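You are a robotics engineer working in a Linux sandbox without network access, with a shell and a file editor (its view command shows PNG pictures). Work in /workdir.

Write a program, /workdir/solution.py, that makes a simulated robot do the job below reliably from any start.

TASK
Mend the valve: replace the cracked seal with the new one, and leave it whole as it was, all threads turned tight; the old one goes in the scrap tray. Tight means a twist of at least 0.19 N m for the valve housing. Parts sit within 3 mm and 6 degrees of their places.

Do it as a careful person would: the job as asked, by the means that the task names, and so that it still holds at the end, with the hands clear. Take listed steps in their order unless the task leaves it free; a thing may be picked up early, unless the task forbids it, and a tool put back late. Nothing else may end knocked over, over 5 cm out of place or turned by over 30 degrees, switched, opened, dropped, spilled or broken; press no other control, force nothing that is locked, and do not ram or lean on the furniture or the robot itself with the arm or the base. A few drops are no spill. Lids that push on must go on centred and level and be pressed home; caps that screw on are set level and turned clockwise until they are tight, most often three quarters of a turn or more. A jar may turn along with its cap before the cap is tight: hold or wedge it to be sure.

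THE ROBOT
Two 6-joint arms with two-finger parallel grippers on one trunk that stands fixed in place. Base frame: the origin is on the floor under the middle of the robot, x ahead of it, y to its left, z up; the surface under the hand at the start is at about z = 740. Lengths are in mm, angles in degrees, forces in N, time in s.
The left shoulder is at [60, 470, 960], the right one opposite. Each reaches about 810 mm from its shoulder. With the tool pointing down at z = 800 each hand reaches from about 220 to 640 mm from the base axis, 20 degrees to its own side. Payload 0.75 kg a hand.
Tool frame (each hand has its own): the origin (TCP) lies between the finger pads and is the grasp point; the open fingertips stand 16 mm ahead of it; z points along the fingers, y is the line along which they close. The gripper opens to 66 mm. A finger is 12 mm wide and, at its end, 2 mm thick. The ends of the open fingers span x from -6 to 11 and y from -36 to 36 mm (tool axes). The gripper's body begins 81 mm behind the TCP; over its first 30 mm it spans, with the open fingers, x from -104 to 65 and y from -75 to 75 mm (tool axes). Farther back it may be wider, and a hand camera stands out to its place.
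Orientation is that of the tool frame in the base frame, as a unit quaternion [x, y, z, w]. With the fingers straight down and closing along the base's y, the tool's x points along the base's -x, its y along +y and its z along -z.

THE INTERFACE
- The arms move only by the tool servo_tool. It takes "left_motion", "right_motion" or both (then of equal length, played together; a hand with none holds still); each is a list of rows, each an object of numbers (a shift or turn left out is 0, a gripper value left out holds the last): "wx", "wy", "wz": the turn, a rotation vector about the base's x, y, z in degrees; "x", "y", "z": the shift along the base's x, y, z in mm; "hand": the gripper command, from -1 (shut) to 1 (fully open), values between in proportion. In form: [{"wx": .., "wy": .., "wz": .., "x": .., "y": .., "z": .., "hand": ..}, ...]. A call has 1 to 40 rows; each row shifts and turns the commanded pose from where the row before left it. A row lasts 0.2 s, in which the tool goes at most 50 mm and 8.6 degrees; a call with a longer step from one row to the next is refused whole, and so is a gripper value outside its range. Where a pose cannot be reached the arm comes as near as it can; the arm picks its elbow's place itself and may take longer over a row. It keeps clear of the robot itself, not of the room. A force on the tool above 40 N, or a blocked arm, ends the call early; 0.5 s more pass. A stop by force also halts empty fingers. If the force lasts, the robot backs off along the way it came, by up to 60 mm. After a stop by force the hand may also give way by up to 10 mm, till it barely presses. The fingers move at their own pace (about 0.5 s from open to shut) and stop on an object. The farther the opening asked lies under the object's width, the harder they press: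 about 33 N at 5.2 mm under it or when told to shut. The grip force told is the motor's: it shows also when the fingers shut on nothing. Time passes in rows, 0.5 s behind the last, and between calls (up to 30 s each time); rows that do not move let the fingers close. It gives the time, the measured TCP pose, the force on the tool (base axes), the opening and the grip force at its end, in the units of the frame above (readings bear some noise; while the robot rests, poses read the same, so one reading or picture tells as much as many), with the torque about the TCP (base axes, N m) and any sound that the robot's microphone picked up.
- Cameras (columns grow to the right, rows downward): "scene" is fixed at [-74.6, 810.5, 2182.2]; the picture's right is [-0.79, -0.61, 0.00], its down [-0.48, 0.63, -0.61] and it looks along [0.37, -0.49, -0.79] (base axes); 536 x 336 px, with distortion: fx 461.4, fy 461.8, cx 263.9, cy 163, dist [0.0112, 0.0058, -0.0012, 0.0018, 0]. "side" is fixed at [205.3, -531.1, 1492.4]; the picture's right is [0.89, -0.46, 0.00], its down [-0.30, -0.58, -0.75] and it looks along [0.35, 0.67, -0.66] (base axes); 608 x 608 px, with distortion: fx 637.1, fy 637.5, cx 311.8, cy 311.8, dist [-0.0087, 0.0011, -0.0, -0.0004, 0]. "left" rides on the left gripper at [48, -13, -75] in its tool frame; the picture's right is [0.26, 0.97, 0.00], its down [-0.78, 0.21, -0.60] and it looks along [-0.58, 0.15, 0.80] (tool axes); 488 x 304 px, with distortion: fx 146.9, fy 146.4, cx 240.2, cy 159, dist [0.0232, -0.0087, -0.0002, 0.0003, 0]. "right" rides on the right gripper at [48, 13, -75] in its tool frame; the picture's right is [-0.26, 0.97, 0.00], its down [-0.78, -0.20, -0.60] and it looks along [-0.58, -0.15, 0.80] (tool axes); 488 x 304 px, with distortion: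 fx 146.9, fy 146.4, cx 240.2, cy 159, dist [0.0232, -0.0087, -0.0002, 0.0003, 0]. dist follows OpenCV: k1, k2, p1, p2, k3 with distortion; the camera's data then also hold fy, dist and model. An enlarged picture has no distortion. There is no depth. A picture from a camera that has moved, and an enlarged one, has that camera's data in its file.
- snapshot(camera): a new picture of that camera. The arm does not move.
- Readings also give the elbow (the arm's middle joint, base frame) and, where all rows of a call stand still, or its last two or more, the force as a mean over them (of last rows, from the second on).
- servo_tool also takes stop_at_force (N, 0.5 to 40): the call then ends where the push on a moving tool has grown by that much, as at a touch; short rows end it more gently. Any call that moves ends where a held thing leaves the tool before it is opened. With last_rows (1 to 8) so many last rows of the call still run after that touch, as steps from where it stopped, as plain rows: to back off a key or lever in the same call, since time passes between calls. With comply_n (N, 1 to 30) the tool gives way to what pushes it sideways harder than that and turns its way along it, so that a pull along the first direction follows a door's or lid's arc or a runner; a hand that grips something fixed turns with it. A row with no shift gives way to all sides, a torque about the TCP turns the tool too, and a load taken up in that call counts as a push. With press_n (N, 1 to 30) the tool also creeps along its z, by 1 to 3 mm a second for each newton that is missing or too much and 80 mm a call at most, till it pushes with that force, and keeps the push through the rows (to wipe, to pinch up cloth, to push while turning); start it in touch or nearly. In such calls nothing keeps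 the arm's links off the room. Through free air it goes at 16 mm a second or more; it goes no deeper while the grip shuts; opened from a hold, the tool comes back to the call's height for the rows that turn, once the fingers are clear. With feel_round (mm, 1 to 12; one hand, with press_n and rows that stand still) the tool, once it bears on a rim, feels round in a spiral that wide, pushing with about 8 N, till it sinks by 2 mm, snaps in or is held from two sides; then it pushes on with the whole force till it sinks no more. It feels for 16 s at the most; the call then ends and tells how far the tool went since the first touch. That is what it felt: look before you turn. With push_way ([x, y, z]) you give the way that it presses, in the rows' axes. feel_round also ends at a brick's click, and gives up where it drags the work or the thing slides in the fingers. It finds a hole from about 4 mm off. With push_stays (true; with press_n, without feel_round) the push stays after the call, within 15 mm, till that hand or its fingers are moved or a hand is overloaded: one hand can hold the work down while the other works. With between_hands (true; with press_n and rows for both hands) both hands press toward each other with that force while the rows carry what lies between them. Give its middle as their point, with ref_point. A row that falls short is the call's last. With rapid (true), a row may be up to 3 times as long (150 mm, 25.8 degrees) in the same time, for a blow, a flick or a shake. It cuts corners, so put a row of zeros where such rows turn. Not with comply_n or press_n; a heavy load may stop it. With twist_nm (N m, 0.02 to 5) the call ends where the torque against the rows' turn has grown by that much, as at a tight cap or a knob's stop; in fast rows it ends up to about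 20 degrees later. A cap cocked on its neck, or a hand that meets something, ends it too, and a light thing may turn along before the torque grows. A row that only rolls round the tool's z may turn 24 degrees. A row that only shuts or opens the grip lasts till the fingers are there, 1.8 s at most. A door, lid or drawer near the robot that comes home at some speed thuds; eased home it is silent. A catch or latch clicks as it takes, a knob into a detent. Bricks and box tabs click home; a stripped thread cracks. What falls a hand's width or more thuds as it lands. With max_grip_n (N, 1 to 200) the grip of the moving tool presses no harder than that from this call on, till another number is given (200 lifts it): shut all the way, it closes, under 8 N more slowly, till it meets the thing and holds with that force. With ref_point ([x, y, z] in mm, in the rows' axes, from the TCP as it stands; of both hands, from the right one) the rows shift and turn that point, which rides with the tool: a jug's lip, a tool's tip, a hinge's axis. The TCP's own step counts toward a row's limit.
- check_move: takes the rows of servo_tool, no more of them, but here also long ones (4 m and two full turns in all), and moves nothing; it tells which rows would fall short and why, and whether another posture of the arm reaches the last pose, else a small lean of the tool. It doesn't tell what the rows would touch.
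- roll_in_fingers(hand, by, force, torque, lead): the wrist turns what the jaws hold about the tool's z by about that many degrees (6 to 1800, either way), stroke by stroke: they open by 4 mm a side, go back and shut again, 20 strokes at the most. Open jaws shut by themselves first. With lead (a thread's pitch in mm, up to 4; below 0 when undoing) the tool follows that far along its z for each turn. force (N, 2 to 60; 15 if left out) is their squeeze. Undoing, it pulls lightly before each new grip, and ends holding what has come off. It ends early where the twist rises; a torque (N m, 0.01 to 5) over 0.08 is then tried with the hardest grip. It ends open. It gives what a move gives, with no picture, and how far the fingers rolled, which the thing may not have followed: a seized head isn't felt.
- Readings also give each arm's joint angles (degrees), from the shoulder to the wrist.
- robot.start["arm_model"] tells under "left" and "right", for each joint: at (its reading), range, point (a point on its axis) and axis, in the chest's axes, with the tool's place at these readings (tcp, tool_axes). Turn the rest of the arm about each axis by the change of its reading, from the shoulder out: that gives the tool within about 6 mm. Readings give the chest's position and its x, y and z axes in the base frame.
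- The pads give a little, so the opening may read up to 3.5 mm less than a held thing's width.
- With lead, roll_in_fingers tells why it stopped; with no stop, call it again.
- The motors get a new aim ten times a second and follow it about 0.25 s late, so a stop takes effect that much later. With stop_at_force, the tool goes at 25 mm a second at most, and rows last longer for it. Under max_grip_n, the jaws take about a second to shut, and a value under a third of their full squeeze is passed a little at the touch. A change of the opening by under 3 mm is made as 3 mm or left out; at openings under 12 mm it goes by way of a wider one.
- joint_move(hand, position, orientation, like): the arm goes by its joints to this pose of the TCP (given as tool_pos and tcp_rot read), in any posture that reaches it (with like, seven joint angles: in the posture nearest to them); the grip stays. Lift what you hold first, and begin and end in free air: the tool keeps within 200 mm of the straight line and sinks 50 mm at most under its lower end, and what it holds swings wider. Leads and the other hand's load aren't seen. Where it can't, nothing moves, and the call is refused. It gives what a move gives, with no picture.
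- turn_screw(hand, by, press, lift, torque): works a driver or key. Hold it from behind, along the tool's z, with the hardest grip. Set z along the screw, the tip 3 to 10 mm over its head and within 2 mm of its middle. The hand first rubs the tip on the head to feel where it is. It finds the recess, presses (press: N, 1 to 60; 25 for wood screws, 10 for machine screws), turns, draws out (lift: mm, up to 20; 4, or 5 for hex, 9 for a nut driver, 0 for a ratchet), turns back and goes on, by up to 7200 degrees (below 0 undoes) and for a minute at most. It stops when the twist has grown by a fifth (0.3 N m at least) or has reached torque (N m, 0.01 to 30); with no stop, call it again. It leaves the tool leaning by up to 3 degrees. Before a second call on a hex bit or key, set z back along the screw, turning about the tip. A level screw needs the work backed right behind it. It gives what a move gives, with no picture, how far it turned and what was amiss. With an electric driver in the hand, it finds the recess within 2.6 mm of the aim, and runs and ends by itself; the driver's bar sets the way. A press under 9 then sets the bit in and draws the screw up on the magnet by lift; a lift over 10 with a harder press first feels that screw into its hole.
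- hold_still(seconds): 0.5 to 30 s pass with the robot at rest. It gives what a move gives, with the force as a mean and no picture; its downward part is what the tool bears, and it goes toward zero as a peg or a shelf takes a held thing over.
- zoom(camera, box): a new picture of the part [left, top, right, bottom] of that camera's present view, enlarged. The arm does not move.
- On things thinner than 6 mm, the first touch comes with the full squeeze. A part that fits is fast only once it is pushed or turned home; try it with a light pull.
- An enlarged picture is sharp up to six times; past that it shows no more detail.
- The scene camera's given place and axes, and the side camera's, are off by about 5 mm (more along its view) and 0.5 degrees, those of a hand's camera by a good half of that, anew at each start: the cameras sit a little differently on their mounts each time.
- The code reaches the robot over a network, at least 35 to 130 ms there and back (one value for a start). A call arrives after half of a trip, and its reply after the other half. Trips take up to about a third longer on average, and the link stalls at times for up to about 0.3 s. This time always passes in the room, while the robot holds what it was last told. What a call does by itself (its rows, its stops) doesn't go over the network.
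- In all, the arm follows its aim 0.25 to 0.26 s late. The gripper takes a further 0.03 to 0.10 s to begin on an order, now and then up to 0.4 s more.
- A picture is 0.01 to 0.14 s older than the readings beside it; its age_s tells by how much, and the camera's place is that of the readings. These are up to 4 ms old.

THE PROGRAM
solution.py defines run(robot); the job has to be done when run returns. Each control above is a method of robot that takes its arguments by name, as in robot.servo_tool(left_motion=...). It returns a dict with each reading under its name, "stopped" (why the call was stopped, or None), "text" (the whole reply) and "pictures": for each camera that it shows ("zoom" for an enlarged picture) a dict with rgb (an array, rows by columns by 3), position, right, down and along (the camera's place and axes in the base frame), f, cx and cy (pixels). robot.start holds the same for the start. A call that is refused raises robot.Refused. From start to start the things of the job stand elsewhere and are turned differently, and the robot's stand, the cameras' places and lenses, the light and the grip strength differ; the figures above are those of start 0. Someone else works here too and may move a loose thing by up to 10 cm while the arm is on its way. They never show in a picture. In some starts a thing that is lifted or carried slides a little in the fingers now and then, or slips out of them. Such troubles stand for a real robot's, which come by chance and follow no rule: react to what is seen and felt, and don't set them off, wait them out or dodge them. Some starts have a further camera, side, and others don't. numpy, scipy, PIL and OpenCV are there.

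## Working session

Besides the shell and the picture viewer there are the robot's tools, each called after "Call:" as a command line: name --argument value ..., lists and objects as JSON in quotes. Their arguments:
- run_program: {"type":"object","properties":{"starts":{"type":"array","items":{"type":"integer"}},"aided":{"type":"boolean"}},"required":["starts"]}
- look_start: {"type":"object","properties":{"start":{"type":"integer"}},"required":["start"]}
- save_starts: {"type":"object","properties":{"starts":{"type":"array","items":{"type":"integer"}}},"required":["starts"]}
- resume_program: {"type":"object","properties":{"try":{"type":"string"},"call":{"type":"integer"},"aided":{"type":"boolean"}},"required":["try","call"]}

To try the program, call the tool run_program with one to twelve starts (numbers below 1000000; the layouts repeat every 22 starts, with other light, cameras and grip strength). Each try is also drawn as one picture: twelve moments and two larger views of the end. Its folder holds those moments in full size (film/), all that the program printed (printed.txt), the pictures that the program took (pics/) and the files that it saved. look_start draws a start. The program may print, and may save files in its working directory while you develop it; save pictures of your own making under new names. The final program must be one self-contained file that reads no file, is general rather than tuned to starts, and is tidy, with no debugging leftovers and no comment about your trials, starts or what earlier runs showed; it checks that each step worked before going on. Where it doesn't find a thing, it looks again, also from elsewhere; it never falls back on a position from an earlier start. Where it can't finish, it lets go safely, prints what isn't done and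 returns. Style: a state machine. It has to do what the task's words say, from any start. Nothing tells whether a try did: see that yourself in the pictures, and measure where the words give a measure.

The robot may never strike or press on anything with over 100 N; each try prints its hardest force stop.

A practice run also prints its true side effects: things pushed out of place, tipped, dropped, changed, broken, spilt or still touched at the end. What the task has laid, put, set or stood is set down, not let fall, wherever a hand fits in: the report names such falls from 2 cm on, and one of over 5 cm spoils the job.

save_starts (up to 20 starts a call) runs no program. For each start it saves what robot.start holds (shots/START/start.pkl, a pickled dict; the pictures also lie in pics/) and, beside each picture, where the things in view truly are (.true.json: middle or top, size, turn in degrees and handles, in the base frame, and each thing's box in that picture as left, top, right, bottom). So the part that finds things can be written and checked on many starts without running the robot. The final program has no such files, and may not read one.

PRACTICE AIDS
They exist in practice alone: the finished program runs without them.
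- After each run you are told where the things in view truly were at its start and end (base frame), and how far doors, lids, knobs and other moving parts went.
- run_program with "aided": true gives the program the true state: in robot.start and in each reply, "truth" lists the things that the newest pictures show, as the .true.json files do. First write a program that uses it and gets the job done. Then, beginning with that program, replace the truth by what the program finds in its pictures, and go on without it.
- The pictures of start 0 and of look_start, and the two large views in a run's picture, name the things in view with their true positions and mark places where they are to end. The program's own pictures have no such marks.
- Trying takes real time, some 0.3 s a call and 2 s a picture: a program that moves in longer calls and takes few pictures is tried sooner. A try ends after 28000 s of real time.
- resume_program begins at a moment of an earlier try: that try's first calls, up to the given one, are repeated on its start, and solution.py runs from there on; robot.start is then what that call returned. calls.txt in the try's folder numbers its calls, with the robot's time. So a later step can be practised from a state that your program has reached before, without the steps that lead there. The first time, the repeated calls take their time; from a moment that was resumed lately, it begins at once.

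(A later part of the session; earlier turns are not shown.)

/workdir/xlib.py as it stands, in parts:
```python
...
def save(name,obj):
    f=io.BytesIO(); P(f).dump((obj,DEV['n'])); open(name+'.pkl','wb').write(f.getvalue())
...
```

Call:
run_program --starts '[112,113,114,115,116,117,118,119,120,121,122,123]' --aided false

```text
start 112: the program ran to its end; ended at 1131 s after 591 calls; force stops 0; side effects: none; picture: runs/121_start112/film.png
truly, at the start (base frame, mm): valve piston middle [470.0, 210.0, 822.0], turned -90.0 degrees; new seal middle [435.0, -19.0, 762.0], turned -57.0 degrees; backing collar middle [470.0, 210.0, 799.0], turned -90.0 degrees; valve housing middle [470.0, 210.0, 804.0], turned -90.0 degrees; housing lid middle [470.0, 210.0, 845.0], turned -90.0 degrees; overflow funnel middle [470.0, 210.0, 884.0], turned -90.0 degrees; cracked seal middle [470.0, 210.0, 789.0], turned -90.0 degrees; scrap top [470.0, -280.0, 744.0], turned -90.0 degrees; seal stand middle [435.0, -19.0, 753.0], turned -57.0 degrees; scrap tray middle [470.0, -280.0, 752.0], turned -90.0 degrees; leaflet middle [675.0, 165.0, 873.0], turned -77.0 degrees
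truly, at the end (base frame, mm): valve piston middle [470.0, 210.0, 822.0], turned -86.0 degrees; new seal middle [469.0, 210.0, 789.0], turned -50.0 degrees; backing collar middle [469.0, 210.0, 799.0], turned -107.0 degrees; valve housing middle [470.0, 210.0, 804.0], turned -90.0 degrees; housing lid middle [470.0, 210.0, 845.0], turned -110.0 degrees; overflow funnel middle [470.0, 210.0, 884.0], turned -94.0 degrees; cracked seal middle [471.0, -280.0, 746.0], turned 165.0 degrees; scrap top [470.0, -280.0, 744.0], turned -90.0 degrees; scrap tray middle [470.0, -280.0, 752.0], turned -90.0 degrees; seal stand middle [435.0, -19.0, 753.0], turned -57.0 degrees
the valve is mended

start 113: the program ran to its end; ended at 1195 s after 640 calls; force stops 0; side effects: none; picture: runs/121_start113/film.png
truly, at the start (base frame, mm): valve piston middle [520.0, 310.0, 822.0], turned -90.0 degrees; new seal middle [368.0, 131.0, 762.0], turned -86.0 degrees; valve housing middle [520.0, 310.0, 804.0], turned -90.0 degrees; housing lid middle [520.0, 310.0, 845.0], turned -90.0 degrees; overflow funnel middle [520.0, 310.0, 884.0], turned -90.0 degrees; scrap top [520.0, -180.0, 744.0], turned -90.0 degrees; seal stand middle [368.0, 131.0, 753.0], turned -86.0 degrees; scrap tray middle [520.0, -180.0, 752.0], turned -90.0 degrees
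truly, at the end (base frame, mm): valve piston middle [520.0, 310.0, 822.0], turned -100.0 degrees; new seal middle [519.0, 310.0, 789.0], turned -54.0 degrees; backing collar middle [519.0, 310.0, 799.0], turned -111.0 degrees; valve housing middle [520.0, 310.0, 804.0], turned -90.0 degrees; housing lid middle [520.0, 310.0, 845.0], turned -114.0 degrees; overflow funnel middle [520.0, 310.0, 884.0], turned -92.0 degrees; cracked seal middle [522.0, -181.0, 746.0], turned 164.0 degrees; scrap top [520.0, -180.0, 744.0], turned -90.0 degrees; scrap tray middle [520.0, -180.0, 752.0], turned -90.0 degrees; seal stand middle [368.0, 131.0, 753.0], turned -86.0 degrees
strip: the cracked seal has slipped out of the left hand
the valve is mended

start 114: the program ran to its end; ended at 1199 s after 636 calls; force stops 4, the hardest at 40 N; side effects: none; picture: runs/121_start114/film.png
truly, at the start (base frame, mm): valve piston middle [520.0, 310.0, 822.0], turned -90.0 degrees; new seal middle [493.0, 149.0, 762.0], turned -58.0 degrees; valve housing middle [520.0, 310.0, 804.0], turned -90.0 degrees; housing lid middle [520.0, 310.0, 845.0], turned -90.0 degrees; overflow funnel middle [520.0, 310.0, 884.0], turned -90.0 degrees; scrap top [520.0, -180.0, 744.0], turned -90.0 degrees; seal stand middle [493.0, 149.0, 753.0], turned -58.0 degrees; scrap tray middle [520.0, -180.0, 752.0], turned -90.0 degrees
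truly, at the end (base frame, mm): valve piston middle [521.0, 310.0, 822.0], turned -93.0 degrees; new seal middle [520.0, 310.0, 789.0], turned -41.0 degrees; valve housing middle [520.0, 310.0, 804.0], turned -90.0 degrees; housing lid middle [520.0, 310.0, 845.0], turned -114.0 degrees; overflow funnel middle [521.0, 310.0, 884.0], turned -91.0 degrees; cracked seal middle [522.0, -179.0, 746.0], turned 135.0 degrees; scrap top [520.0, -180.0, 744.0], turned -90.0 degrees; scrap tray middle [520.0, -180.0, 752.0], turned -90.0 degrees; seal stand middle [493.0, 149.0, 753.0], turned -58.0 degrees
press_funnel: the funnel does not snap in
the valve is mended

start 115: the program ran to its end; ended at 1129 s after 577 calls; force stops 0; side effects: none; picture: runs/121_start115/film.png
truly, at the start (base frame, mm): valve piston middle [570.0, 310.0, 822.0], turned -90.0 degrees; new seal middle [438.0, 92.0, 762.0], turned -63.0 degrees; valve housing middle [570.0, 310.0, 804.0], turned -90.0 degrees; housing lid middle [570.0, 310.0, 845.0], turned -90.0 degrees; overflow funnel middle [570.0, 310.0, 884.0], turned -90.0 degrees; cracked seal middle [570.0, 310.0, 789.0], turned -90.0 degrees; scrap top [570.0, -180.0, 744.0], turned -90.0 degrees; seal stand middle [438.0, 92.0, 753.0], turned -63.0 degrees
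truly, at the end (base frame, mm): valve piston middle [570.0, 309.0, 822.0], turned -98.0 degrees; new seal middle [570.0, 310.0, 789.0], turned -37.0 degrees; backing collar middle [569.0, 310.0, 799.0], turned -122.0 degrees; valve housing middle [570.0, 310.0, 804.0], turned -90.0 degrees; housing lid middle [570.0, 310.0, 845.0], turned -130.0 degrees; overflow funnel middle [570.0, 309.0, 884.0], turned -90.0 degrees; cracked seal middle [574.0, -180.0, 746.0], turned 165.0 degrees; scrap top [570.0, -180.0, 744.0], turned -90.0 degrees; scrap tray middle [570.0, -180.0, 752.0], turned -90.0 degrees; seal stand middle [438.0, 92.0, 753.0], turned -63.0 degrees
the valve is mended

start 116: the program ran to its end; ended at 1094 s after 548 calls; force stops 0; side effects: none; picture: runs/121_start116/film.png
truly, at the start (base frame, mm): valve piston middle [470.0, 310.0, 822.0], turned -90.0 degrees; new seal middle [427.0, 77.0, 762.0], turned -80.0 degrees; valve housing middle [470.0, 310.0, 804.0], turned -90.0 degrees; housing lid middle [470.0, 310.0, 845.0], turned -90.0 degrees; overflow funnel middle [470.0, 310.0, 884.0], turned -90.0 degrees; scrap top [470.0, -180.0, 744.0], turned -90.0 degrees; scrap tray middle [470.0, -180.0, 752.0], turned -90.0 degrees
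truly, at the end (base frame, mm): valve piston middle [470.0, 310.0, 822.0], turned -94.0 degrees; new seal middle [469.0, 310.0, 789.0], turned -56.0 degrees; valve housing middle [470.0, 310.0, 804.0], turned -90.0 degrees; housing lid middle [470.0, 310.0, 845.0], turned -113.0 degrees; overflow funnel middle [470.0, 310.0, 884.0], turned -93.0 degrees; cracked seal middle [471.0, -181.0, 746.0], turned 157.0 degrees; scrap top [470.0, -180.0, 744.0], turned -90.0 degrees; scrap tray middle [470.0, -180.0, 752.0], turned -90.0 degrees; seal stand middle [427.0, 77.0, 753.0], turned -80.0 degrees
the valve is mended

start 117: the program ran to its end; ended at 1151 s after 587 calls; force stops 0; side effects: none; picture: runs/121_start117/film.png
truly, at the start (base frame, mm): valve piston middle [570.0, 260.0, 822.0], turned -90.0 degrees; new seal middle [466.0, -18.0, 762.0], turned -128.0 degrees; backing collar middle [570.0, 260.0, 799.0], turned -90.0 degrees; valve housing middle [570.0, 260.0, 804.0], turned -90.0 degrees; housing lid middle [570.0, 260.0, 845.0], turned -90.0 degrees; overflow funnel middle [570.0, 260.0, 884.0], turned -90.0 degrees; cracked seal middle [570.0, 260.0, 789.0], turned -90.0 degrees; scrap top [570.0, -230.0, 744.0], turned -90.0 degrees; seal stand middle [466.0, -18.0, 753.0], turned -128.0 degrees; scrap tray middle [570.0, -230.0, 752.0], turned -90.0 degrees; leaflet middle [741.0, -8.0, 873.0], turned -91.0 degrees
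truly, at the end (base frame, mm): valve piston middle [571.0, 260.0, 822.0], turned -92.0 degrees; new seal middle [570.0, 259.0, 789.0], turned -122.0 degrees; backing collar middle [571.0, 260.0, 799.0], turned -120.0 degrees; valve housing middle [570.0, 260.0, 804.0], turned -90.0 degrees; housing lid middle [570.0, 260.0, 845.0], turned -123.0 degrees; overflow funnel middle [571.0, 260.0, 884.0], turned -95.0 degrees; cracked seal middle [571.0, -231.0, 746.0], turned 165.0 degrees; scrap top [570.0, -230.0, 744.0], turned -90.0 degrees; scrap tray middle [570.0, -230.0, 752.0], turned -90.0 degrees; seal stand middle [466.0, -19.0, 753.0], turned -128.0 degrees
the valve is mended

start 118: the program ran to its end; ended at 1139 s after 573 calls; force stops 0; side effects: none; picture: runs/121_start118/film.png
truly, at the start (base frame, mm): valve piston middle [570.0, 310.0, 822.0], turned -90.0 degrees; new seal middle [420.0, 140.0, 762.0], turned -113.0 degrees; valve housing middle [570.0, 310.0, 804.0], turned -90.0 degrees; housing lid middle [570.0, 310.0, 845.0], turned -90.0 degrees; overflow funnel middle [570.0, 310.0, 884.0], turned -90.0 degrees; scrap top [570.0, -180.0, 744.0], turned -90.0 degrees; seal stand middle [420.0, 140.0, 753.0], turned -113.0 degrees
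truly, at the end (base frame, mm): valve piston middle [569.0, 311.0, 822.0], turned -92.0 degrees; new seal middle [570.0, 311.0, 789.0], turned -89.0 degrees; valve float middle [570.0, 310.0, 819.0], turned -118.0 degrees; valve housing middle [570.0, 310.0, 804.0], turned -90.0 degrees; housing lid middle [570.0, 310.0, 845.0], turned -126.0 degrees; overflow funnel middle [569.0, 311.0, 884.0], turned -92.0 degrees; cracked seal middle [571.0, -183.0, 746.0], turned 156.0 degrees; scrap top [571.0, -181.0, 744.0], turned -90.0 degrees; scrap tray middle [571.0, -181.0, 752.0], turned -90.0 degrees; seal stand middle [420.0, 140.0, 753.0], turned -113.0 degrees
fit_lid: the lid is not where it was
the valve is mended

start 119: the program ran to its end; ended at 1124 s after 560 calls; force stops 0; side effects: none; picture: runs/121_start119/film.png
truly, at the start (base frame, mm): valve piston middle [520.0, 360.0, 822.0], turned -90.0 degrees; new seal middle [436.0, 167.0, 762.0], turned -58.0 degrees; valve housing middle [520.0, 360.0, 804.0], turned -90.0 degrees; housing lid middle [520.0, 360.0, 845.0], turned -90.0 degrees; overflow funnel middle [520.0, 360.0, 884.0], turned -90.0 degrees; scrap top [520.0, -130.0, 744.0], turned -90.0 degrees; seal stand middle [436.0, 167.0, 753.0], turned -58.0 degrees; scrap tray middle [520.0, -130.0, 752.0], turned -90.0 degrees
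truly, at the end (base frame, mm): valve piston middle [520.0, 360.0, 822.0], turned -94.0 degrees; new seal middle [521.0, 360.0, 789.0], turned -35.0 degrees; valve housing middle [520.0, 360.0, 804.0], turned -90.0 degrees; housing lid middle [520.0, 360.0, 845.0], turned -113.0 degrees; overflow funnel middle [520.0, 360.0, 884.0], turned -85.0 degrees; cracked seal middle [521.0, -130.0, 746.0], turned 156.0 degrees; scrap top [520.0, -130.0, 744.0], turned -90.0 degrees; scrap tray middle [520.0, -130.0, 752.0], turned -90.0 degrees; seal stand middle [436.0, 167.0, 753.0], turned -58.0 degrees
the valve is mended

start 120: the program ran to its end; ended at 1117 s after 576 calls; force stops 0; side effects: none; picture: runs/121_start120/film.png
truly, at the start (base frame, mm): valve piston middle [470.0, 310.0, 822.0], turned -90.0 degrees; new seal middle [451.0, -19.0, 762.0], turned -58.0 degrees; valve housing middle [470.0, 310.0, 804.0], turned -90.0 degrees; housing lid middle [470.0, 310.0, 845.0], turned -90.0 degrees; overflow funnel middle [470.0, 310.0, 884.0], turned -90.0 degrees; cracked seal middle [470.0, 310.0, 789.0], turned -90.0 degrees; scrap top [470.0, -180.0, 744.0], turned -90.0 degrees; seal stand middle [451.0, -19.0, 753.0], turned -58.0 degrees; scrap tray middle [470.0, -180.0, 752.0], turned -90.0 degrees
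truly, at the end (base frame, mm): valve piston middle [470.0, 309.0, 822.0], turned -93.0 degrees; new seal middle [470.0, 309.0, 789.0], turned -48.0 degrees; valve housing middle [470.0, 310.0, 804.0], turned -90.0 degrees; housing lid middle [470.0, 310.0, 845.0], turned -114.0 degrees; overflow funnel middle [470.0, 309.0, 884.0], turned -94.0 degrees; cracked seal middle [470.0, -180.0, 746.0], turned 136.0 degrees; scrap top [470.0, -180.0, 744.0], turned -90.0 degrees; scrap tray middle [470.0, -180.0, 752.0], turned -90.0 degrees; seal stand middle [451.0, -18.0, 753.0], turned -58.0 degrees
the valve is mended

start 121: the program ran to its end; ended at 1178 s after 599 calls; force stops 0; side effects: none; picture: runs/121_start121/film.png
truly, at the start (base frame, mm): valve piston middle [520.0, 310.0, 822.0], turned -90.0 degrees; new seal middle [523.0, 87.0, 762.0], turned -66.0 degrees; valve housing middle [520.0, 310.0, 804.0], turned -90.0 degrees; housing lid middle [520.0, 310.0, 845.0], turned -90.0 degrees; overflow funnel middle [520.0, 310.0, 884.0], turned -90.0 degrees; cracked seal middle [520.0, 310.0, 789.0], turned -90.0 degrees; scrap top [520.0, -180.0, 744.0], turned -90.0 degrees; seal stand middle [523.0, 87.0, 753.0], turned -66.0 degrees; scrap tray middle [520.0, -180.0, 752.0], turned -90.0 degrees
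truly, at the end (base frame, mm): valve piston middle [519.0, 310.0, 822.0], turned -94.0 degrees; new seal middle [520.0, 310.0, 789.0], turned -52.0 degrees; backing collar middle [520.0, 310.0, 799.0], turned -115.0 degrees; valve float middle [520.0, 311.0, 819.0], turned -115.0 degrees; valve housing middle [520.0, 310.0, 804.0], turned -90.0 degrees; housing lid middle [520.0, 310.0, 845.0], turned -123.0 degrees; overflow funnel middle [519.0, 310.0, 884.0], turned -89.0 degrees; cracked seal middle [519.0, -181.0, 746.0], turned 135.0 degrees; scrap top [520.0, -180.0, 744.0], turned -90.0 degrees; scrap tray middle [520.0, -180.0, 752.0], turned -90.0 degrees
thread_collar: the collar is not where it was
scrap_seal: the cracked seal has slipped out of the right hand
the valve is mended

start 122: the program ran to its end; ended at 1170 s after 613 calls; force stops 0; side effects: none; picture: runs/121_start122/film.png
truly, at the start (base frame, mm): valve piston middle [520.0, 260.0, 822.0], turned -90.0 degrees; new seal middle [519.0, -57.0, 762.0], turned -79.0 degrees; valve housing middle [520.0, 260.0, 804.0], turned -90.0 degrees; housing lid middle [520.0, 260.0, 845.0], turned -90.0 degrees; overflow funnel middle [520.0, 260.0, 884.0], turned -90.0 degrees; scrap top [520.0, -230.0, 744.0], turned -90.0 degrees; seal stand middle [519.0, -57.0, 753.0], turned -79.0 degrees; scrap tray middle [520.0, -230.0, 752.0], turned -90.0 degrees
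truly, at the end (base frame, mm): valve piston middle [520.0, 260.0, 822.0], turned -106.0 degrees; new seal middle [519.0, 260.0, 789.0], turned -107.0 degrees; valve housing middle [520.0, 260.0, 804.0], turned -90.0 degrees; housing lid middle [520.0, 260.0, 845.0], turned -114.0 degrees; overflow funnel middle [520.0, 260.0, 884.0], turned -96.0 degrees; cracked seal middle [521.0, -230.0, 746.0], turned 165.0 degrees; scrap top [520.0, -230.0, 744.0], turned -90.0 degrees; scrap tray middle [520.0, -230.0, 752.0], turned -90.0 degrees; seal stand middle [519.0, -57.0, 753.0], turned -79.0 degrees
the valve is mended

start 123: the program ran to its end; ended at 1058 s after 543 calls; force stops 0; side effects: none; picture: runs/121_start123/film.png
truly, at the start (base frame, mm): valve piston middle [470.0, 310.0, 822.0], turned -90.0 degrees; new seal middle [475.0, 83.0, 762.0], turned -67.0 degrees; backing collar middle [470.0, 310.0, 799.0], turned -90.0 degrees; valve housing middle [470.0, 310.0, 804.0], turned -90.0 degrees; housing lid middle [470.0, 310.0, 845.0], turned -90.0 degrees; overflow funnel middle [470.0, 310.0, 884.0], turned -90.0 degrees; cracked seal middle [470.0, 310.0, 789.0], turned -90.0 degrees; scrap top [470.0, -180.0, 744.0], turned -90.0 degrees; seal stand middle [475.0, 83.0, 753.0], turned -67.0 degrees; scrap tray middle [470.0, -180.0, 752.0], turned -90.0 degrees
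truly, at the end (base frame, mm): valve piston middle [469.0, 310.0, 822.0], turned -97.0 degrees; new seal middle [469.0, 310.0, 789.0], turned -47.0 degrees; backing collar middle [468.0, 310.0, 799.0], turned -128.0 degrees; valve housing middle [470.0, 310.0, 804.0], turned -90.0 degrees; housing lid middle [470.0, 310.0, 845.0], turned -122.0 degrees; overflow funnel middle [469.0, 310.0, 884.0], turned -94.0 degrees; cracked seal middle [470.0, -179.0, 746.0], turned 160.0 degrees; scrap top [470.0, -180.0, 744.0], turned -90.0 degrees; scrap tray middle [470.0, -180.0, 752.0], turned -90.0 degrees; seal stand middle [475.0, 83.0, 753.0], turned -67.0 degrees
the valve is mended
```

```bash
cd /workdir && cmp solution.py old/v121/solution.py && echo same && wc -l solution.py && python3 -m py_compile solution.py && echo compiled && grep -n -E "truth|open\(|pickle|imwrite|\.save\(|np\.load" solution.py; ls -d tries/* 2>/dev/null | tail -15; ls
```

```text
same
1867 solution.py
compiled
__pycache__
an1.py
an10.py
an11.py
an12.py
an13.py
an14.py
an15.py
an16.py
an17.py
an18.py
an19.py
an2.py
an20.py
an21.py
an22.py
an23.py
an24.py
an25.py
an26.py
an3.py
an30.py
an31.py
an32.py
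an33.py
an4.py
an40.py
an41.py
an42.py
an43.py
an44.py
an5.py
an6.py
an7.py
an8.py
an9.py
ba.py
cmp.py
cols.pkl
dev.py
e1.py
e2.py
e3.py
e4.py
ed.py
exp.py
exp_mis.py
fin.sh
final.py
hs.py
items3.pkl
items4.pkl
kin.py
mk.sh
old
p1_geometry.py
p2_vision.py
p3_things.py
p4_arm.py
p5_hands.py
p7_job.py
p8_run.txt
pics
runs
shots
show_starts.py
showlog.py
sm.py
solution.py
start0
vis.py
xlib.py
```

```bash
cd /workdir && ls -t runs | head -20; d=$(ls -t runs | head -1); ls runs/$d | head -40
```

```text
121_start114
121_start121
121_start112
121_start113
121_start119
121_start122
121_start120
121_start117
121_start118
121_start115
121_start116
121_start123
120_start110
119_start110
118_start110
117_start110
116_start110
115_start110
114_start110
113_start110
calls.txt
film
film.png
pics
printed.txt
solution.py
```

```bash
cd /workdir && ls runs/121_start114/film; for s in 112 113 114 115 116 117 118 119 120 121 122 123; do echo "== $s"; cmp runs/121_start$s/solution.py solution.py; tail -12 runs/121_start$s/printed.txt | cut -c1-200; done
```

```text
00_0s.png
01_75s.png
02_112s.png
03_165s.png
04_210s.png
05_304s.png
06_383s.png
07_539s.png
08_663s.png
09_914s.png
10_1069s.png
11_1199s.png
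== 112
the valve is mended
== 113
strip: the cracked seal has slipped out of the left hand
the valve is mended
== 114
press_funnel: the funnel does not snap in
the valve is mended
== 115
the valve is mended
== 116
the valve is mended
== 117
the valve is mended
== 118
fit_lid: the lid is not where it was
the valve is mended
== 119
the valve is mended
== 120
the valve is mended
== 121
thread_collar: the collar is not where it was
scrap_seal: the cracked seal has slipped out of the right hand
the valve is mended
== 122
the valve is mended
== 123
the valve is mended
```

View /workdir/runs/121_start114/film.png

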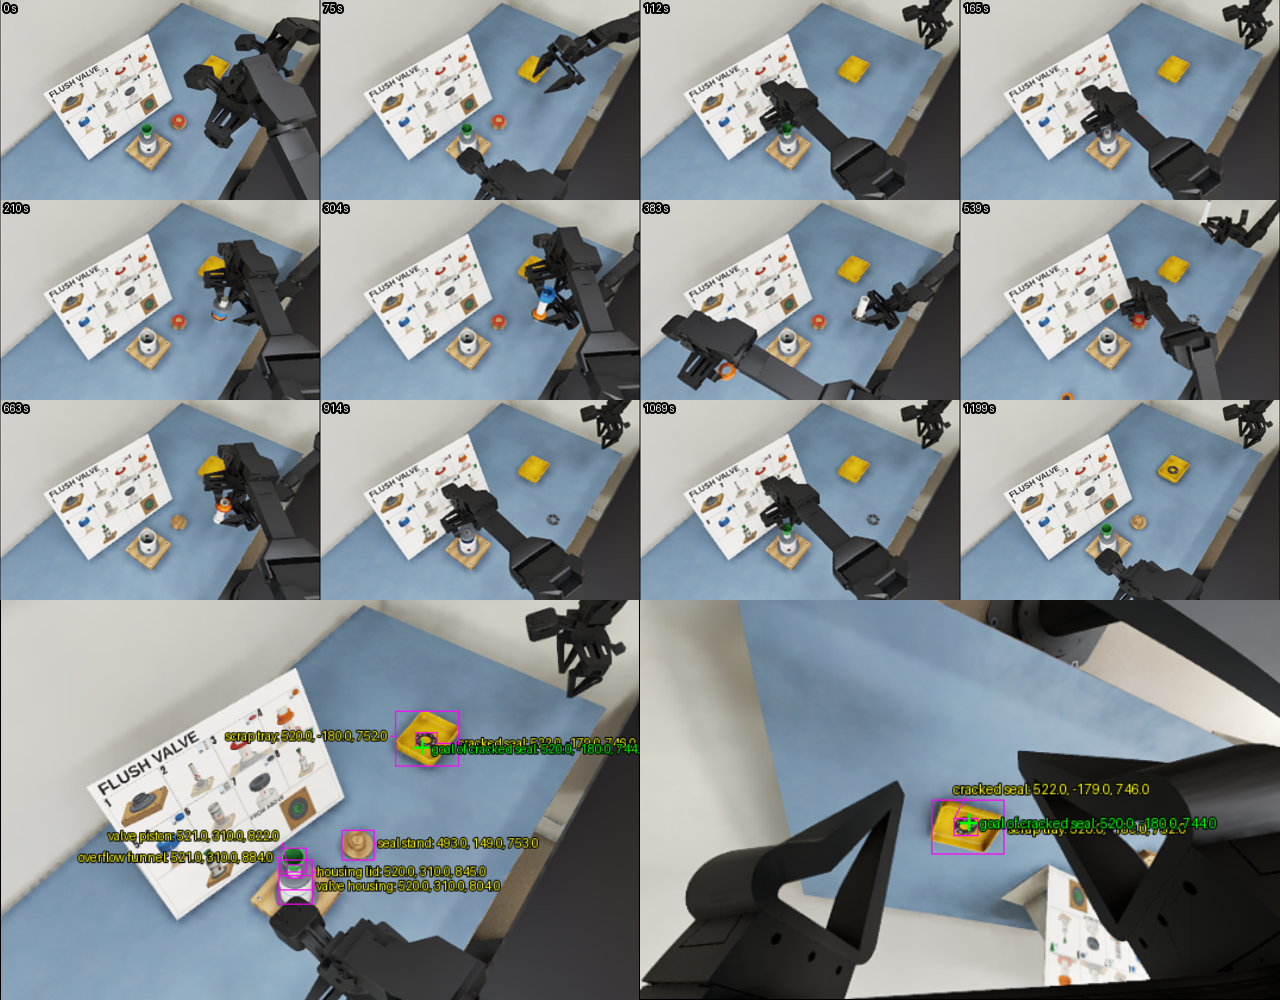

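```bash
cd /workdir && python3 - <<'E'
from PIL import Image, ImageDraw
ims=[]
for s in range(112,124):
    im=Image.open(f'runs/121_start{s}/film.png').convert('RGB').crop((0,600,640,1000))
    ImageDraw.Draw(im).text((5,5),str(s),fill=(255,0,0))
    ims.append(im)
for k in range(2):
    m=Image.new('RGB',(1280,1200))
    for i,im in enumerate(ims[6*k:6*k+6]):
        m.paste(im,((i%2)*640,(i//2)*400))
    m.save(f'/tmp/ends{k}.png')
E
ls shots | head -30; f=$(ls shots/0/pics/*scene*.true.json 2>/dev/null | head -1); echo $f; python3 -c "
import json,sys,glob
f=sorted(glob.glob('/workdir/shots/*/**/*scene*.true.json',recursive=True))[0]
print(f)
d=json.load(open(f))
print(json.dumps(d)[:4000])
"
```

```text
0
1
10
11
12
13
14
15
16
17
18
19
2
20
21
3
4
5
6
7
8
9
shots/0/pics/000_scene.true.json
/workdir/shots/0/pics/000_scene.true.json
{"time_s": 0.0, "things": [{"name": "valve piston", "centre": [570.0, 260.0, 822.0], "size": [32.0, 32.0, 106.0], "yaw": -90.0, "tilt": 0, "foot_top_z": [769.0, 875.0]}, {"name": "new seal", "centre": [489.0, 21.0, 762.0], "size": [50.0, 50.0, 4.0], "yaw": -112.0, "tilt": 0, "foot_top_z": [760.0, 764.0], "box": [271, 184, 281, 196]}, {"name": "backing collar", "centre": [570.0, 260.0, 799.0], "size": [44.0, 44.0, 16.0], "yaw": -90.0, "tilt": 0, "foot_top_z": [791.0, 807.0]}, {"name": "valve housing", "centre": [570.0, 260.0, 804.0], "size": [59.0, 59.0, 76.0], "yaw": -90.0, "tilt": 0, "foot_top_z": [766.0, 842.0], "box": [204, 215, 223, 230]}, {"name": "housing lid", "centre": [570.0, 260.0, 845.0], "size": [59.0, 59.0, 18.0], "yaw": -90.0, "tilt": 0, "foot_top_z": [836.0, 854.0], "box": [203, 205, 219, 218]}, {"name": "overflow funnel", "centre": [570.0, 260.0, 884.0], "size": [38.0, 36.0, 38.0], "yaw": -90.0, "tilt": 0, "foot_top_z": [865.0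, 903.0], "box": [205, 197, 216, 209]}, {"name": "scrap", "top": [570.0, -230.0, 744.0], "size": [124.0, 94.0], "yaw": -90.0}, {"name": "seal stand", "centre": [489.0, 21.0, 753.0], "size": [64.0, 64.0, 27.0], "yaw": -112.0, "tilt": 0, "foot_top_z": [740.0, 767.0], "box": [268, 187, 282, 200]}, {"name": "scrap tray", "centre": [570.0, -230.0, 752.0], "size": [130.0, 100.0, 25.0], "yaw": -90.0, "tilt": 0, "foot_top_z": [740.0, 765.0], "box": [276, 126, 313, 156]}]}
```

View /tmp/ends0.png

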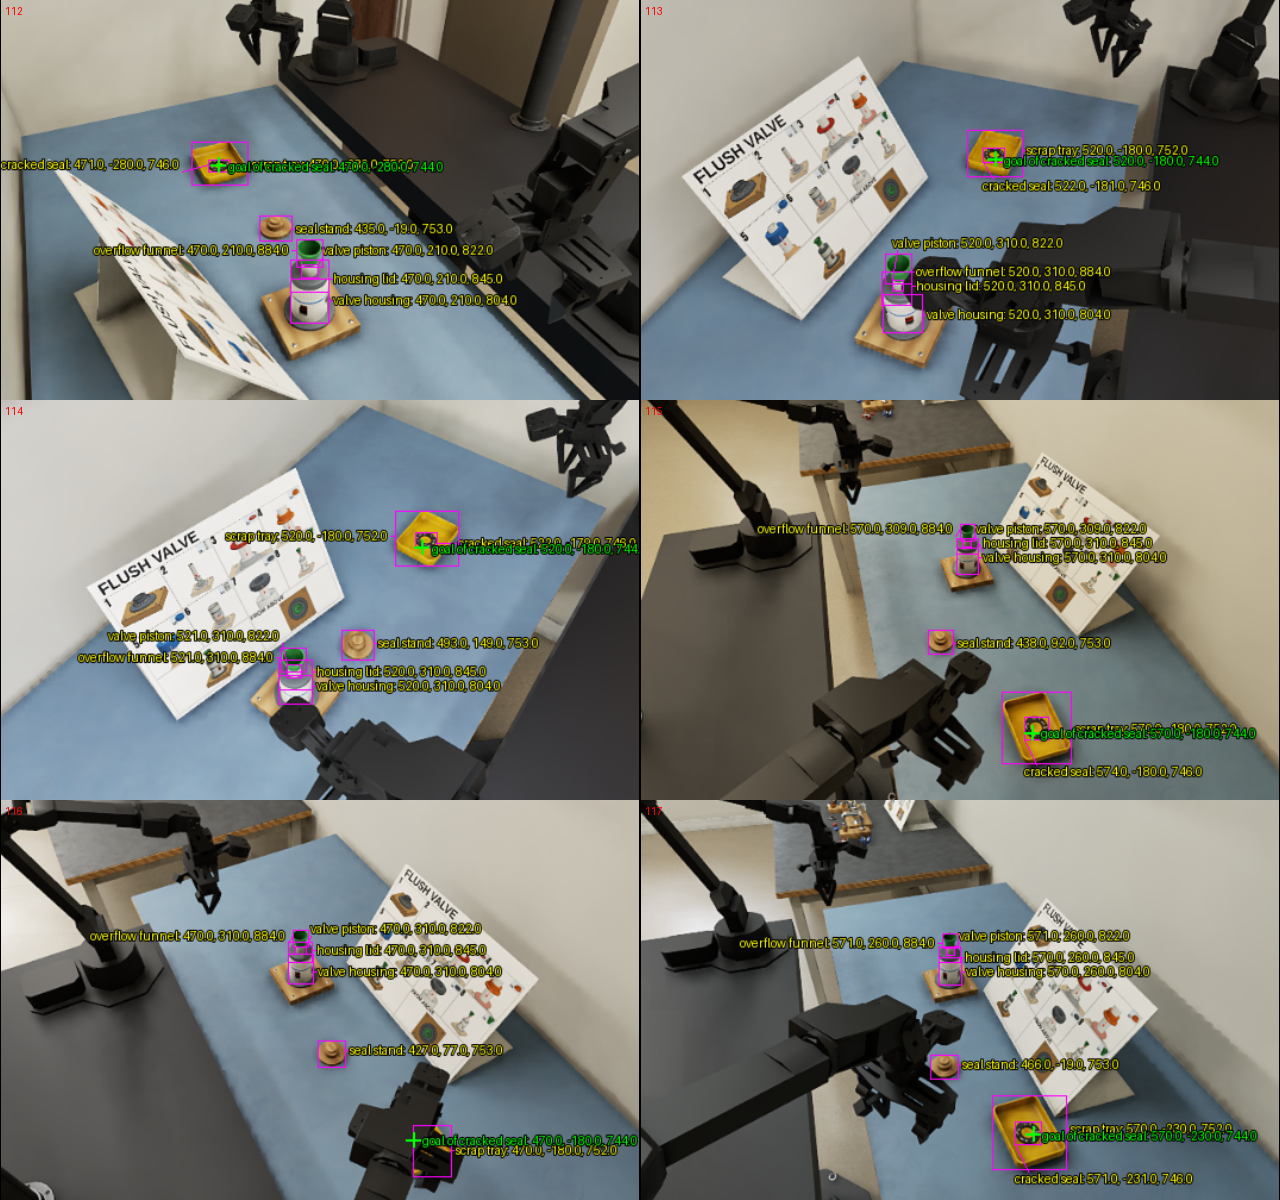

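View /tmp/ends1.png

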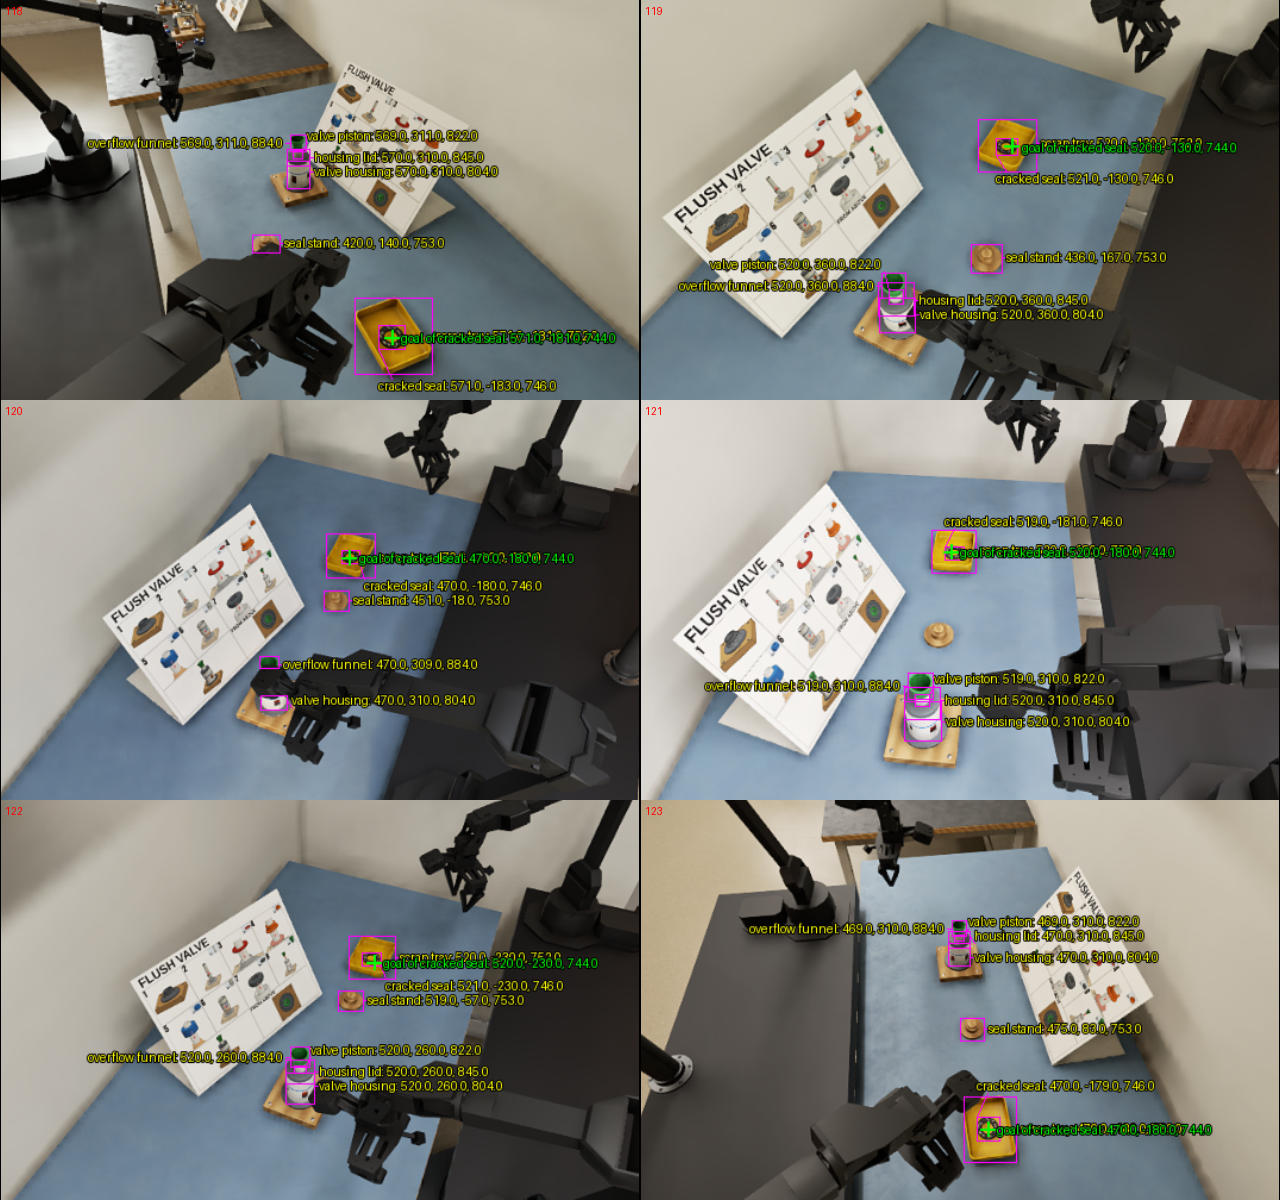

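```bash
cd /workdir && ls runs/121_start112/pics | wc -l; ls runs/121_start112/pics | head -60; wc -l runs/121_start112/calls.txt; grep -n -i -E "zoom|snapshot" runs/121_start112/calls.txt | head -30; ls pics | head -80
```

```text
188
000_left.json
000_left.png
000_right.json
000_right.png
000_scene.json
000_scene.png
000_side.json
000_side.png
004_zoom.json
004_zoom.png
005_zoom.json
005_zoom.png
007_left.json
007_left.png
008_zoom.json
008_zoom.png
011_zoom.json
011_zoom.png
013_zoom.json
013_zoom.png
016_zoom.json
016_zoom.png
018_zoom.json
018_zoom.png
021_left.json
021_left.png
022_zoom.json
022_zoom.png
027_right.json
027_right.png
028_zoom.json
028_zoom.png
030_right.json
030_right.png
032_zoom.json
032_zoom.png
036_zoom.json
036_zoom.png
051_zoom.json
051_zoom.png
052_zoom.json
052_zoom.png
056_zoom.json
056_zoom.png
063_zoom.json
063_zoom.png
067_zoom.json
067_zoom.png
083_zoom.json
083_zoom.png
087_zoom.json
087_zoom.png
089_zoom.json
089_zoom.png
092_zoom.json
092_zoom.png
100_zoom.json
100_zoom.png
108_zoom.json
108_zoom.png
591 runs/121_start112/calls.txt
3:3 7.3 s zoom
4:4 7.9 s zoom
6:6 10.6 s snapshot
7:7 10.7 s zoom
9:9 41.5 s zoom
11:11 45.8 s zoom
13:13 51.4 s zoom
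15:15 54.9 s zoom
17:17 59.5 s snapshot
18:18 59.6 s zoom
21:21 70.6 s snapshot
22:22 70.7 s zoom
24:24 75.5 s snapshot
25:25 75.7 s zoom
28:28 93.8 s zoom
39:39 115.9 s zoom
40:40 116.2 s zoom
43:43 126.3 s zoom
49:49 136.3 s zoom
52:52 144.6 s zoom
66:66 170.6 s zoom
69:69 181.2 s zoom
71:71 183.7 s zoom
73:73 186.5 s zoom
80:80 200.7 s zoom
87:87 218.1 s zoom
91:91 233.3 s zoom
97:97 242.9 s zoom
100:100 254.8 s zoom
107:107 274.5 s zoom
a.png
all_ortho.png
all_scene.png
all_side.png
b.png
c.png
```

```bash
cd /workdir && cat p3_things.py | head -150
```

```text
# ---------------------------------------------------------------- the things of the job

TABLE = 740.0
HERE = np.eye(4)


def both_fingers(points):
    return [Block("black", np.array(points, float) * [1, side, 1]) for side in (1, -1)]


# The hand's frame is the tool's, moved to the middle between the fingertips.
TIPS = pose([3.6, 0, 16])
FINGER_ENDS = both_fingers([(x, y, 0) for x in (-5, 5) for y in (0.1, 1.7)]
                           + [(15.1, 6, -54), (15.7, 25.2, -54), (-24.3, 5.4, -54), (-24, 22, -54)])
KNUCKLES = both_fingers([(x, y, z) for x, z in ((15, -54), (19, -60), (21, -72), (16, -84), (-32, -84), (-30, -66))
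                         for y in (6, 27)])


def fingers(shapes, width):
    return [(shape, pose([0, side * width / 2, 0])) for shape, side in zip(shapes, (1, -1))]


def placed(body, T):
    return [(shape, T @ place) for shape, place in body]


def solid(colour, corners, light=1.0):
    return [(Turned(colour, corners, light), HERE)]


def lining(colour, radius, height):
    """The shaded wall of a bore."""
    inner, top = radius - 0.03, height + 0.01
    return solid(colour, [(inner, 0), (radius, 0), (radius, top), (inner, top)], 0.5)


def hollow(colour, radius, height):
    """A dark round opening."""
    return solid(colour, [(0, height), (radius, height), (radius, height + 0.02), (0, height + 0.02)], 0.4)


class Thing:
    """Something rigid, with its origin in the middle of its underside, that rides on a carrier.

    tips is the height at which the fingertips take it, width how wide it is there, seat its height on the piston.
    falls lists the other ways in which it can lie: the tilt, and the height and width of the band to take it by.
    """

    def __init__(self, name, colour, radius, height, shapes, tips=0, width=0, seat=0, falls=()):
        self.name, self.colour, self.radius, self.height, self.shapes = name, colour, radius, height, shapes
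        self.tips, self.width, self.seat, self.falls = tips, width, seat, falls
        self.carrier, self.offset, self.riders, self.fixed = None, HERE, [], False

    @property
    def place(self):
        return self.offset if self.carrier is None else self.carrier.place @ self.offset

    @property
    def spot(self):
        return self.place[:3, 3]

    @property
    def soft(self):
        return "seal" in self.name

    @property
    def round(self):
        return isinstance(self.shapes[0][0], Turned)

    @property
    def shadow(self):
        """The dark table seen through its bore."""
        deep = self.name in ("lid", "float", "collar")
        return solid(self.colour, [(0, 0), (12.8, 0), (12.8, 0.02), (0, 0.02)], 0.5) if deep else []

    @property
    def top(self):
        return apply(self.place, self.corners())[:, 2].max()

    @property
    def bottom(self):
        return apply(self.place, self.corners())[:, 2].min()

    @property
    def level(self):
        """Its height on its carrier."""
        return self.offset[2, 3]

    def lying(self, spot, tip, way):
        """Its pose on the table with its middle over the spot, tipped so far toward this bearing."""
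        axes = turn(tip * heading(way + 90))
        lowest = (self.shapes[-1][0].a @ [-np.sin(np.radians(tip)), np.cos(np.radians(tip))]).min()
        return pose([*(spot - axes[:, 2] * self.height / 2)[:2], TABLE - lowest], axes)

    def put(self, carrier, offset):
        if carrier is not self.carrier:
            if self.carrier is not None:
                self.carrier.riders.remove(self)
            if carrier is not None:
                carrier.riders.append(self)
        self.carrier, self.offset = carrier, offset

    def leave(self, carrier, place):
        self.put(carrier, inv(carrier.place) @ place)

    def lose(self):
        if not self.fixed:
            self.put(None, self.place)

    def body(self, without=None):
        return self.shapes + [piece for rider in self.riders if rider is not without
                              for piece in placed(rider.body(without), rider.offset)]

    def corners(self):
        """Points round the thing and its riders, in its own frame."""
        own = [self.radius * heading(a) + z * UP for a in range(0, 360, 45) for z in (0, self.height)]
        return np.vstack([own] + [apply(rider.offset, rider.corners()) for rider in self.riders])


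def make_valve():
    block = [(slab("wood", 62, 62, 3, [(0, 0, 1.1), (0, 19.8, 1.4)]), HERE)]
    base = solid("grey", [(0, 19.8), (42.1, 19.8), (42.1, 25.8, 0.8), (25.7, 25.8), (25.7, 35), (20.5, 35),
                          (20.5, 47, 0.8), (16.5, 47), (16.5, 29), (0, 29)])
    return Thing("valve", "wood", 88, 20, block + base)


def make_stand():
    return Thing("stand", "wood", 32, 27, solid("wood", [(0, 0), (32, 0), (32, 7.5, 0.8), (17, 7.5), (17, 20, 1),
                                                         (11, 20), (11, 27, 1.5), (0, 27)]))


def make_tray():
    p = slab("yellow", 50, 65, 10, [(0, 0, 2), (0, 25, 1)]).points
    floor_and_walls = (p[:, 2] < 4, p[:, 0] < 0, p[:, 0] > 0, p[:, 1] < 0, p[:, 1] > 0)
    return Thing("scrap tray", "yellow", 78, 25, [(Block("yellow", p[part]), HERE) for part in floor_and_walls])


def make_housing():
    return Thing("housing", "white", 29.5, 76, lining("white", 26.5, 76)
                 + solid("white", [(26.5, 0), (29.46, 0, 0.5), (29.46, 76, 0.7), (26.5, 76)]), 62, 59)


def make_piston():
    return Thing("piston", "white", 16, 106, hollow("white", 8.9, 106)
                 + solid("white", [(0, 0), (16.1, 0, 1), (16.1, 18), (12.13, 18), (12.13, 106, 1.2), (0, 106)]), 89, 24)


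def make_seal(name, colour, tips):
    return Thing(name, colour, 25, 4, solid(colour, [(12.55, 0), (25.05, 0, 1.05), (25.05, 4, 1.05), (12.55, 4)]),
                 tips, 50, 18)
```

```bash
cd /workdir && sed -n 150,200p p3_things.py; python3 - <<'E'
from PIL import Image, ImageDraw
import glob
fs=sorted(glob.glob('runs/121_start112/pics/*_zoom.png'),key=lambda f:int(f.split('/')[-1].split('_')[0]))
print(len(fs))
m=Image.new('RGB',(1600,1600))
for i,f in enumerate(fs[:100]):
    im=Image.open(f).convert('RGB'); im.thumbnail((160,160))
    ImageDraw.Draw(im).text((2,2),f.split('/')[-1][:3],fill=(255,0,0))
    m.paste(im,((i%10)*160,(i//10)*160))
m.save('/tmp/z.png')
E
```

```text
                 tips, 50, 18)


def make_collar():
    return Thing("collar", "orange", 22, 16, lining("orange", 12.8, 16)
                 + solid("orange", [(12.8, 0), (22.1, 0, 0.6), (22.1, 3.4, 0.8), (17.1, 3.4), (17.1, 16, 1.2),
                                    (12.8, 16)]), 6.5, 34, 22, [(112, 2, 44), (180, 2, 44)])


def make_float():
    return Thing("float", "blue", 24, 24, lining("blue", 12.8, 24)
                 + solid("blue", [(12.8, 0), (24, 0, 2), (24, 24, 2), (12.8, 24)]), 7, 48, 38, [(90, 12, 48)])


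def make_lid():
    return Thing("lid", "grey", 29.5, 18, lining("grey", 13, 18)
                 + solid("grey", [(13, 0), (26, 0), (26, 6), (29.45, 6), (29.45, 18, 2.3), (13, 18)]), 8.5, 59, 62,
                 [(90, 11, 59), (180, 11, 59)])


def make_funnel():
    return Thing("funnel", "green", 19, 38, hollow("green", 16.6, 38)
                 + solid("green", [(0, 0), (8.8, 0), (8.8, 10), (12.7, 10), (12.7, 24), (19, 34.5), (19, 38, 0.5),
                                   (0, 38)]), 23, 34.5, 96, [(76, 35, 37), (180, 17, 25.4)])


def underside(piston):
    """The piston's dark bore and its lowest ring as they show from below, against any light background."""
    foot = hollow("black", 9, -0.05) + solid("table", [(0, 0), (16.1, 0, 1), (16.1, 18), (0, 18)])
    return foot + [piece for ring in piston.riders[:1] for piece in placed(ring.shapes, ring.offset)]


86
```

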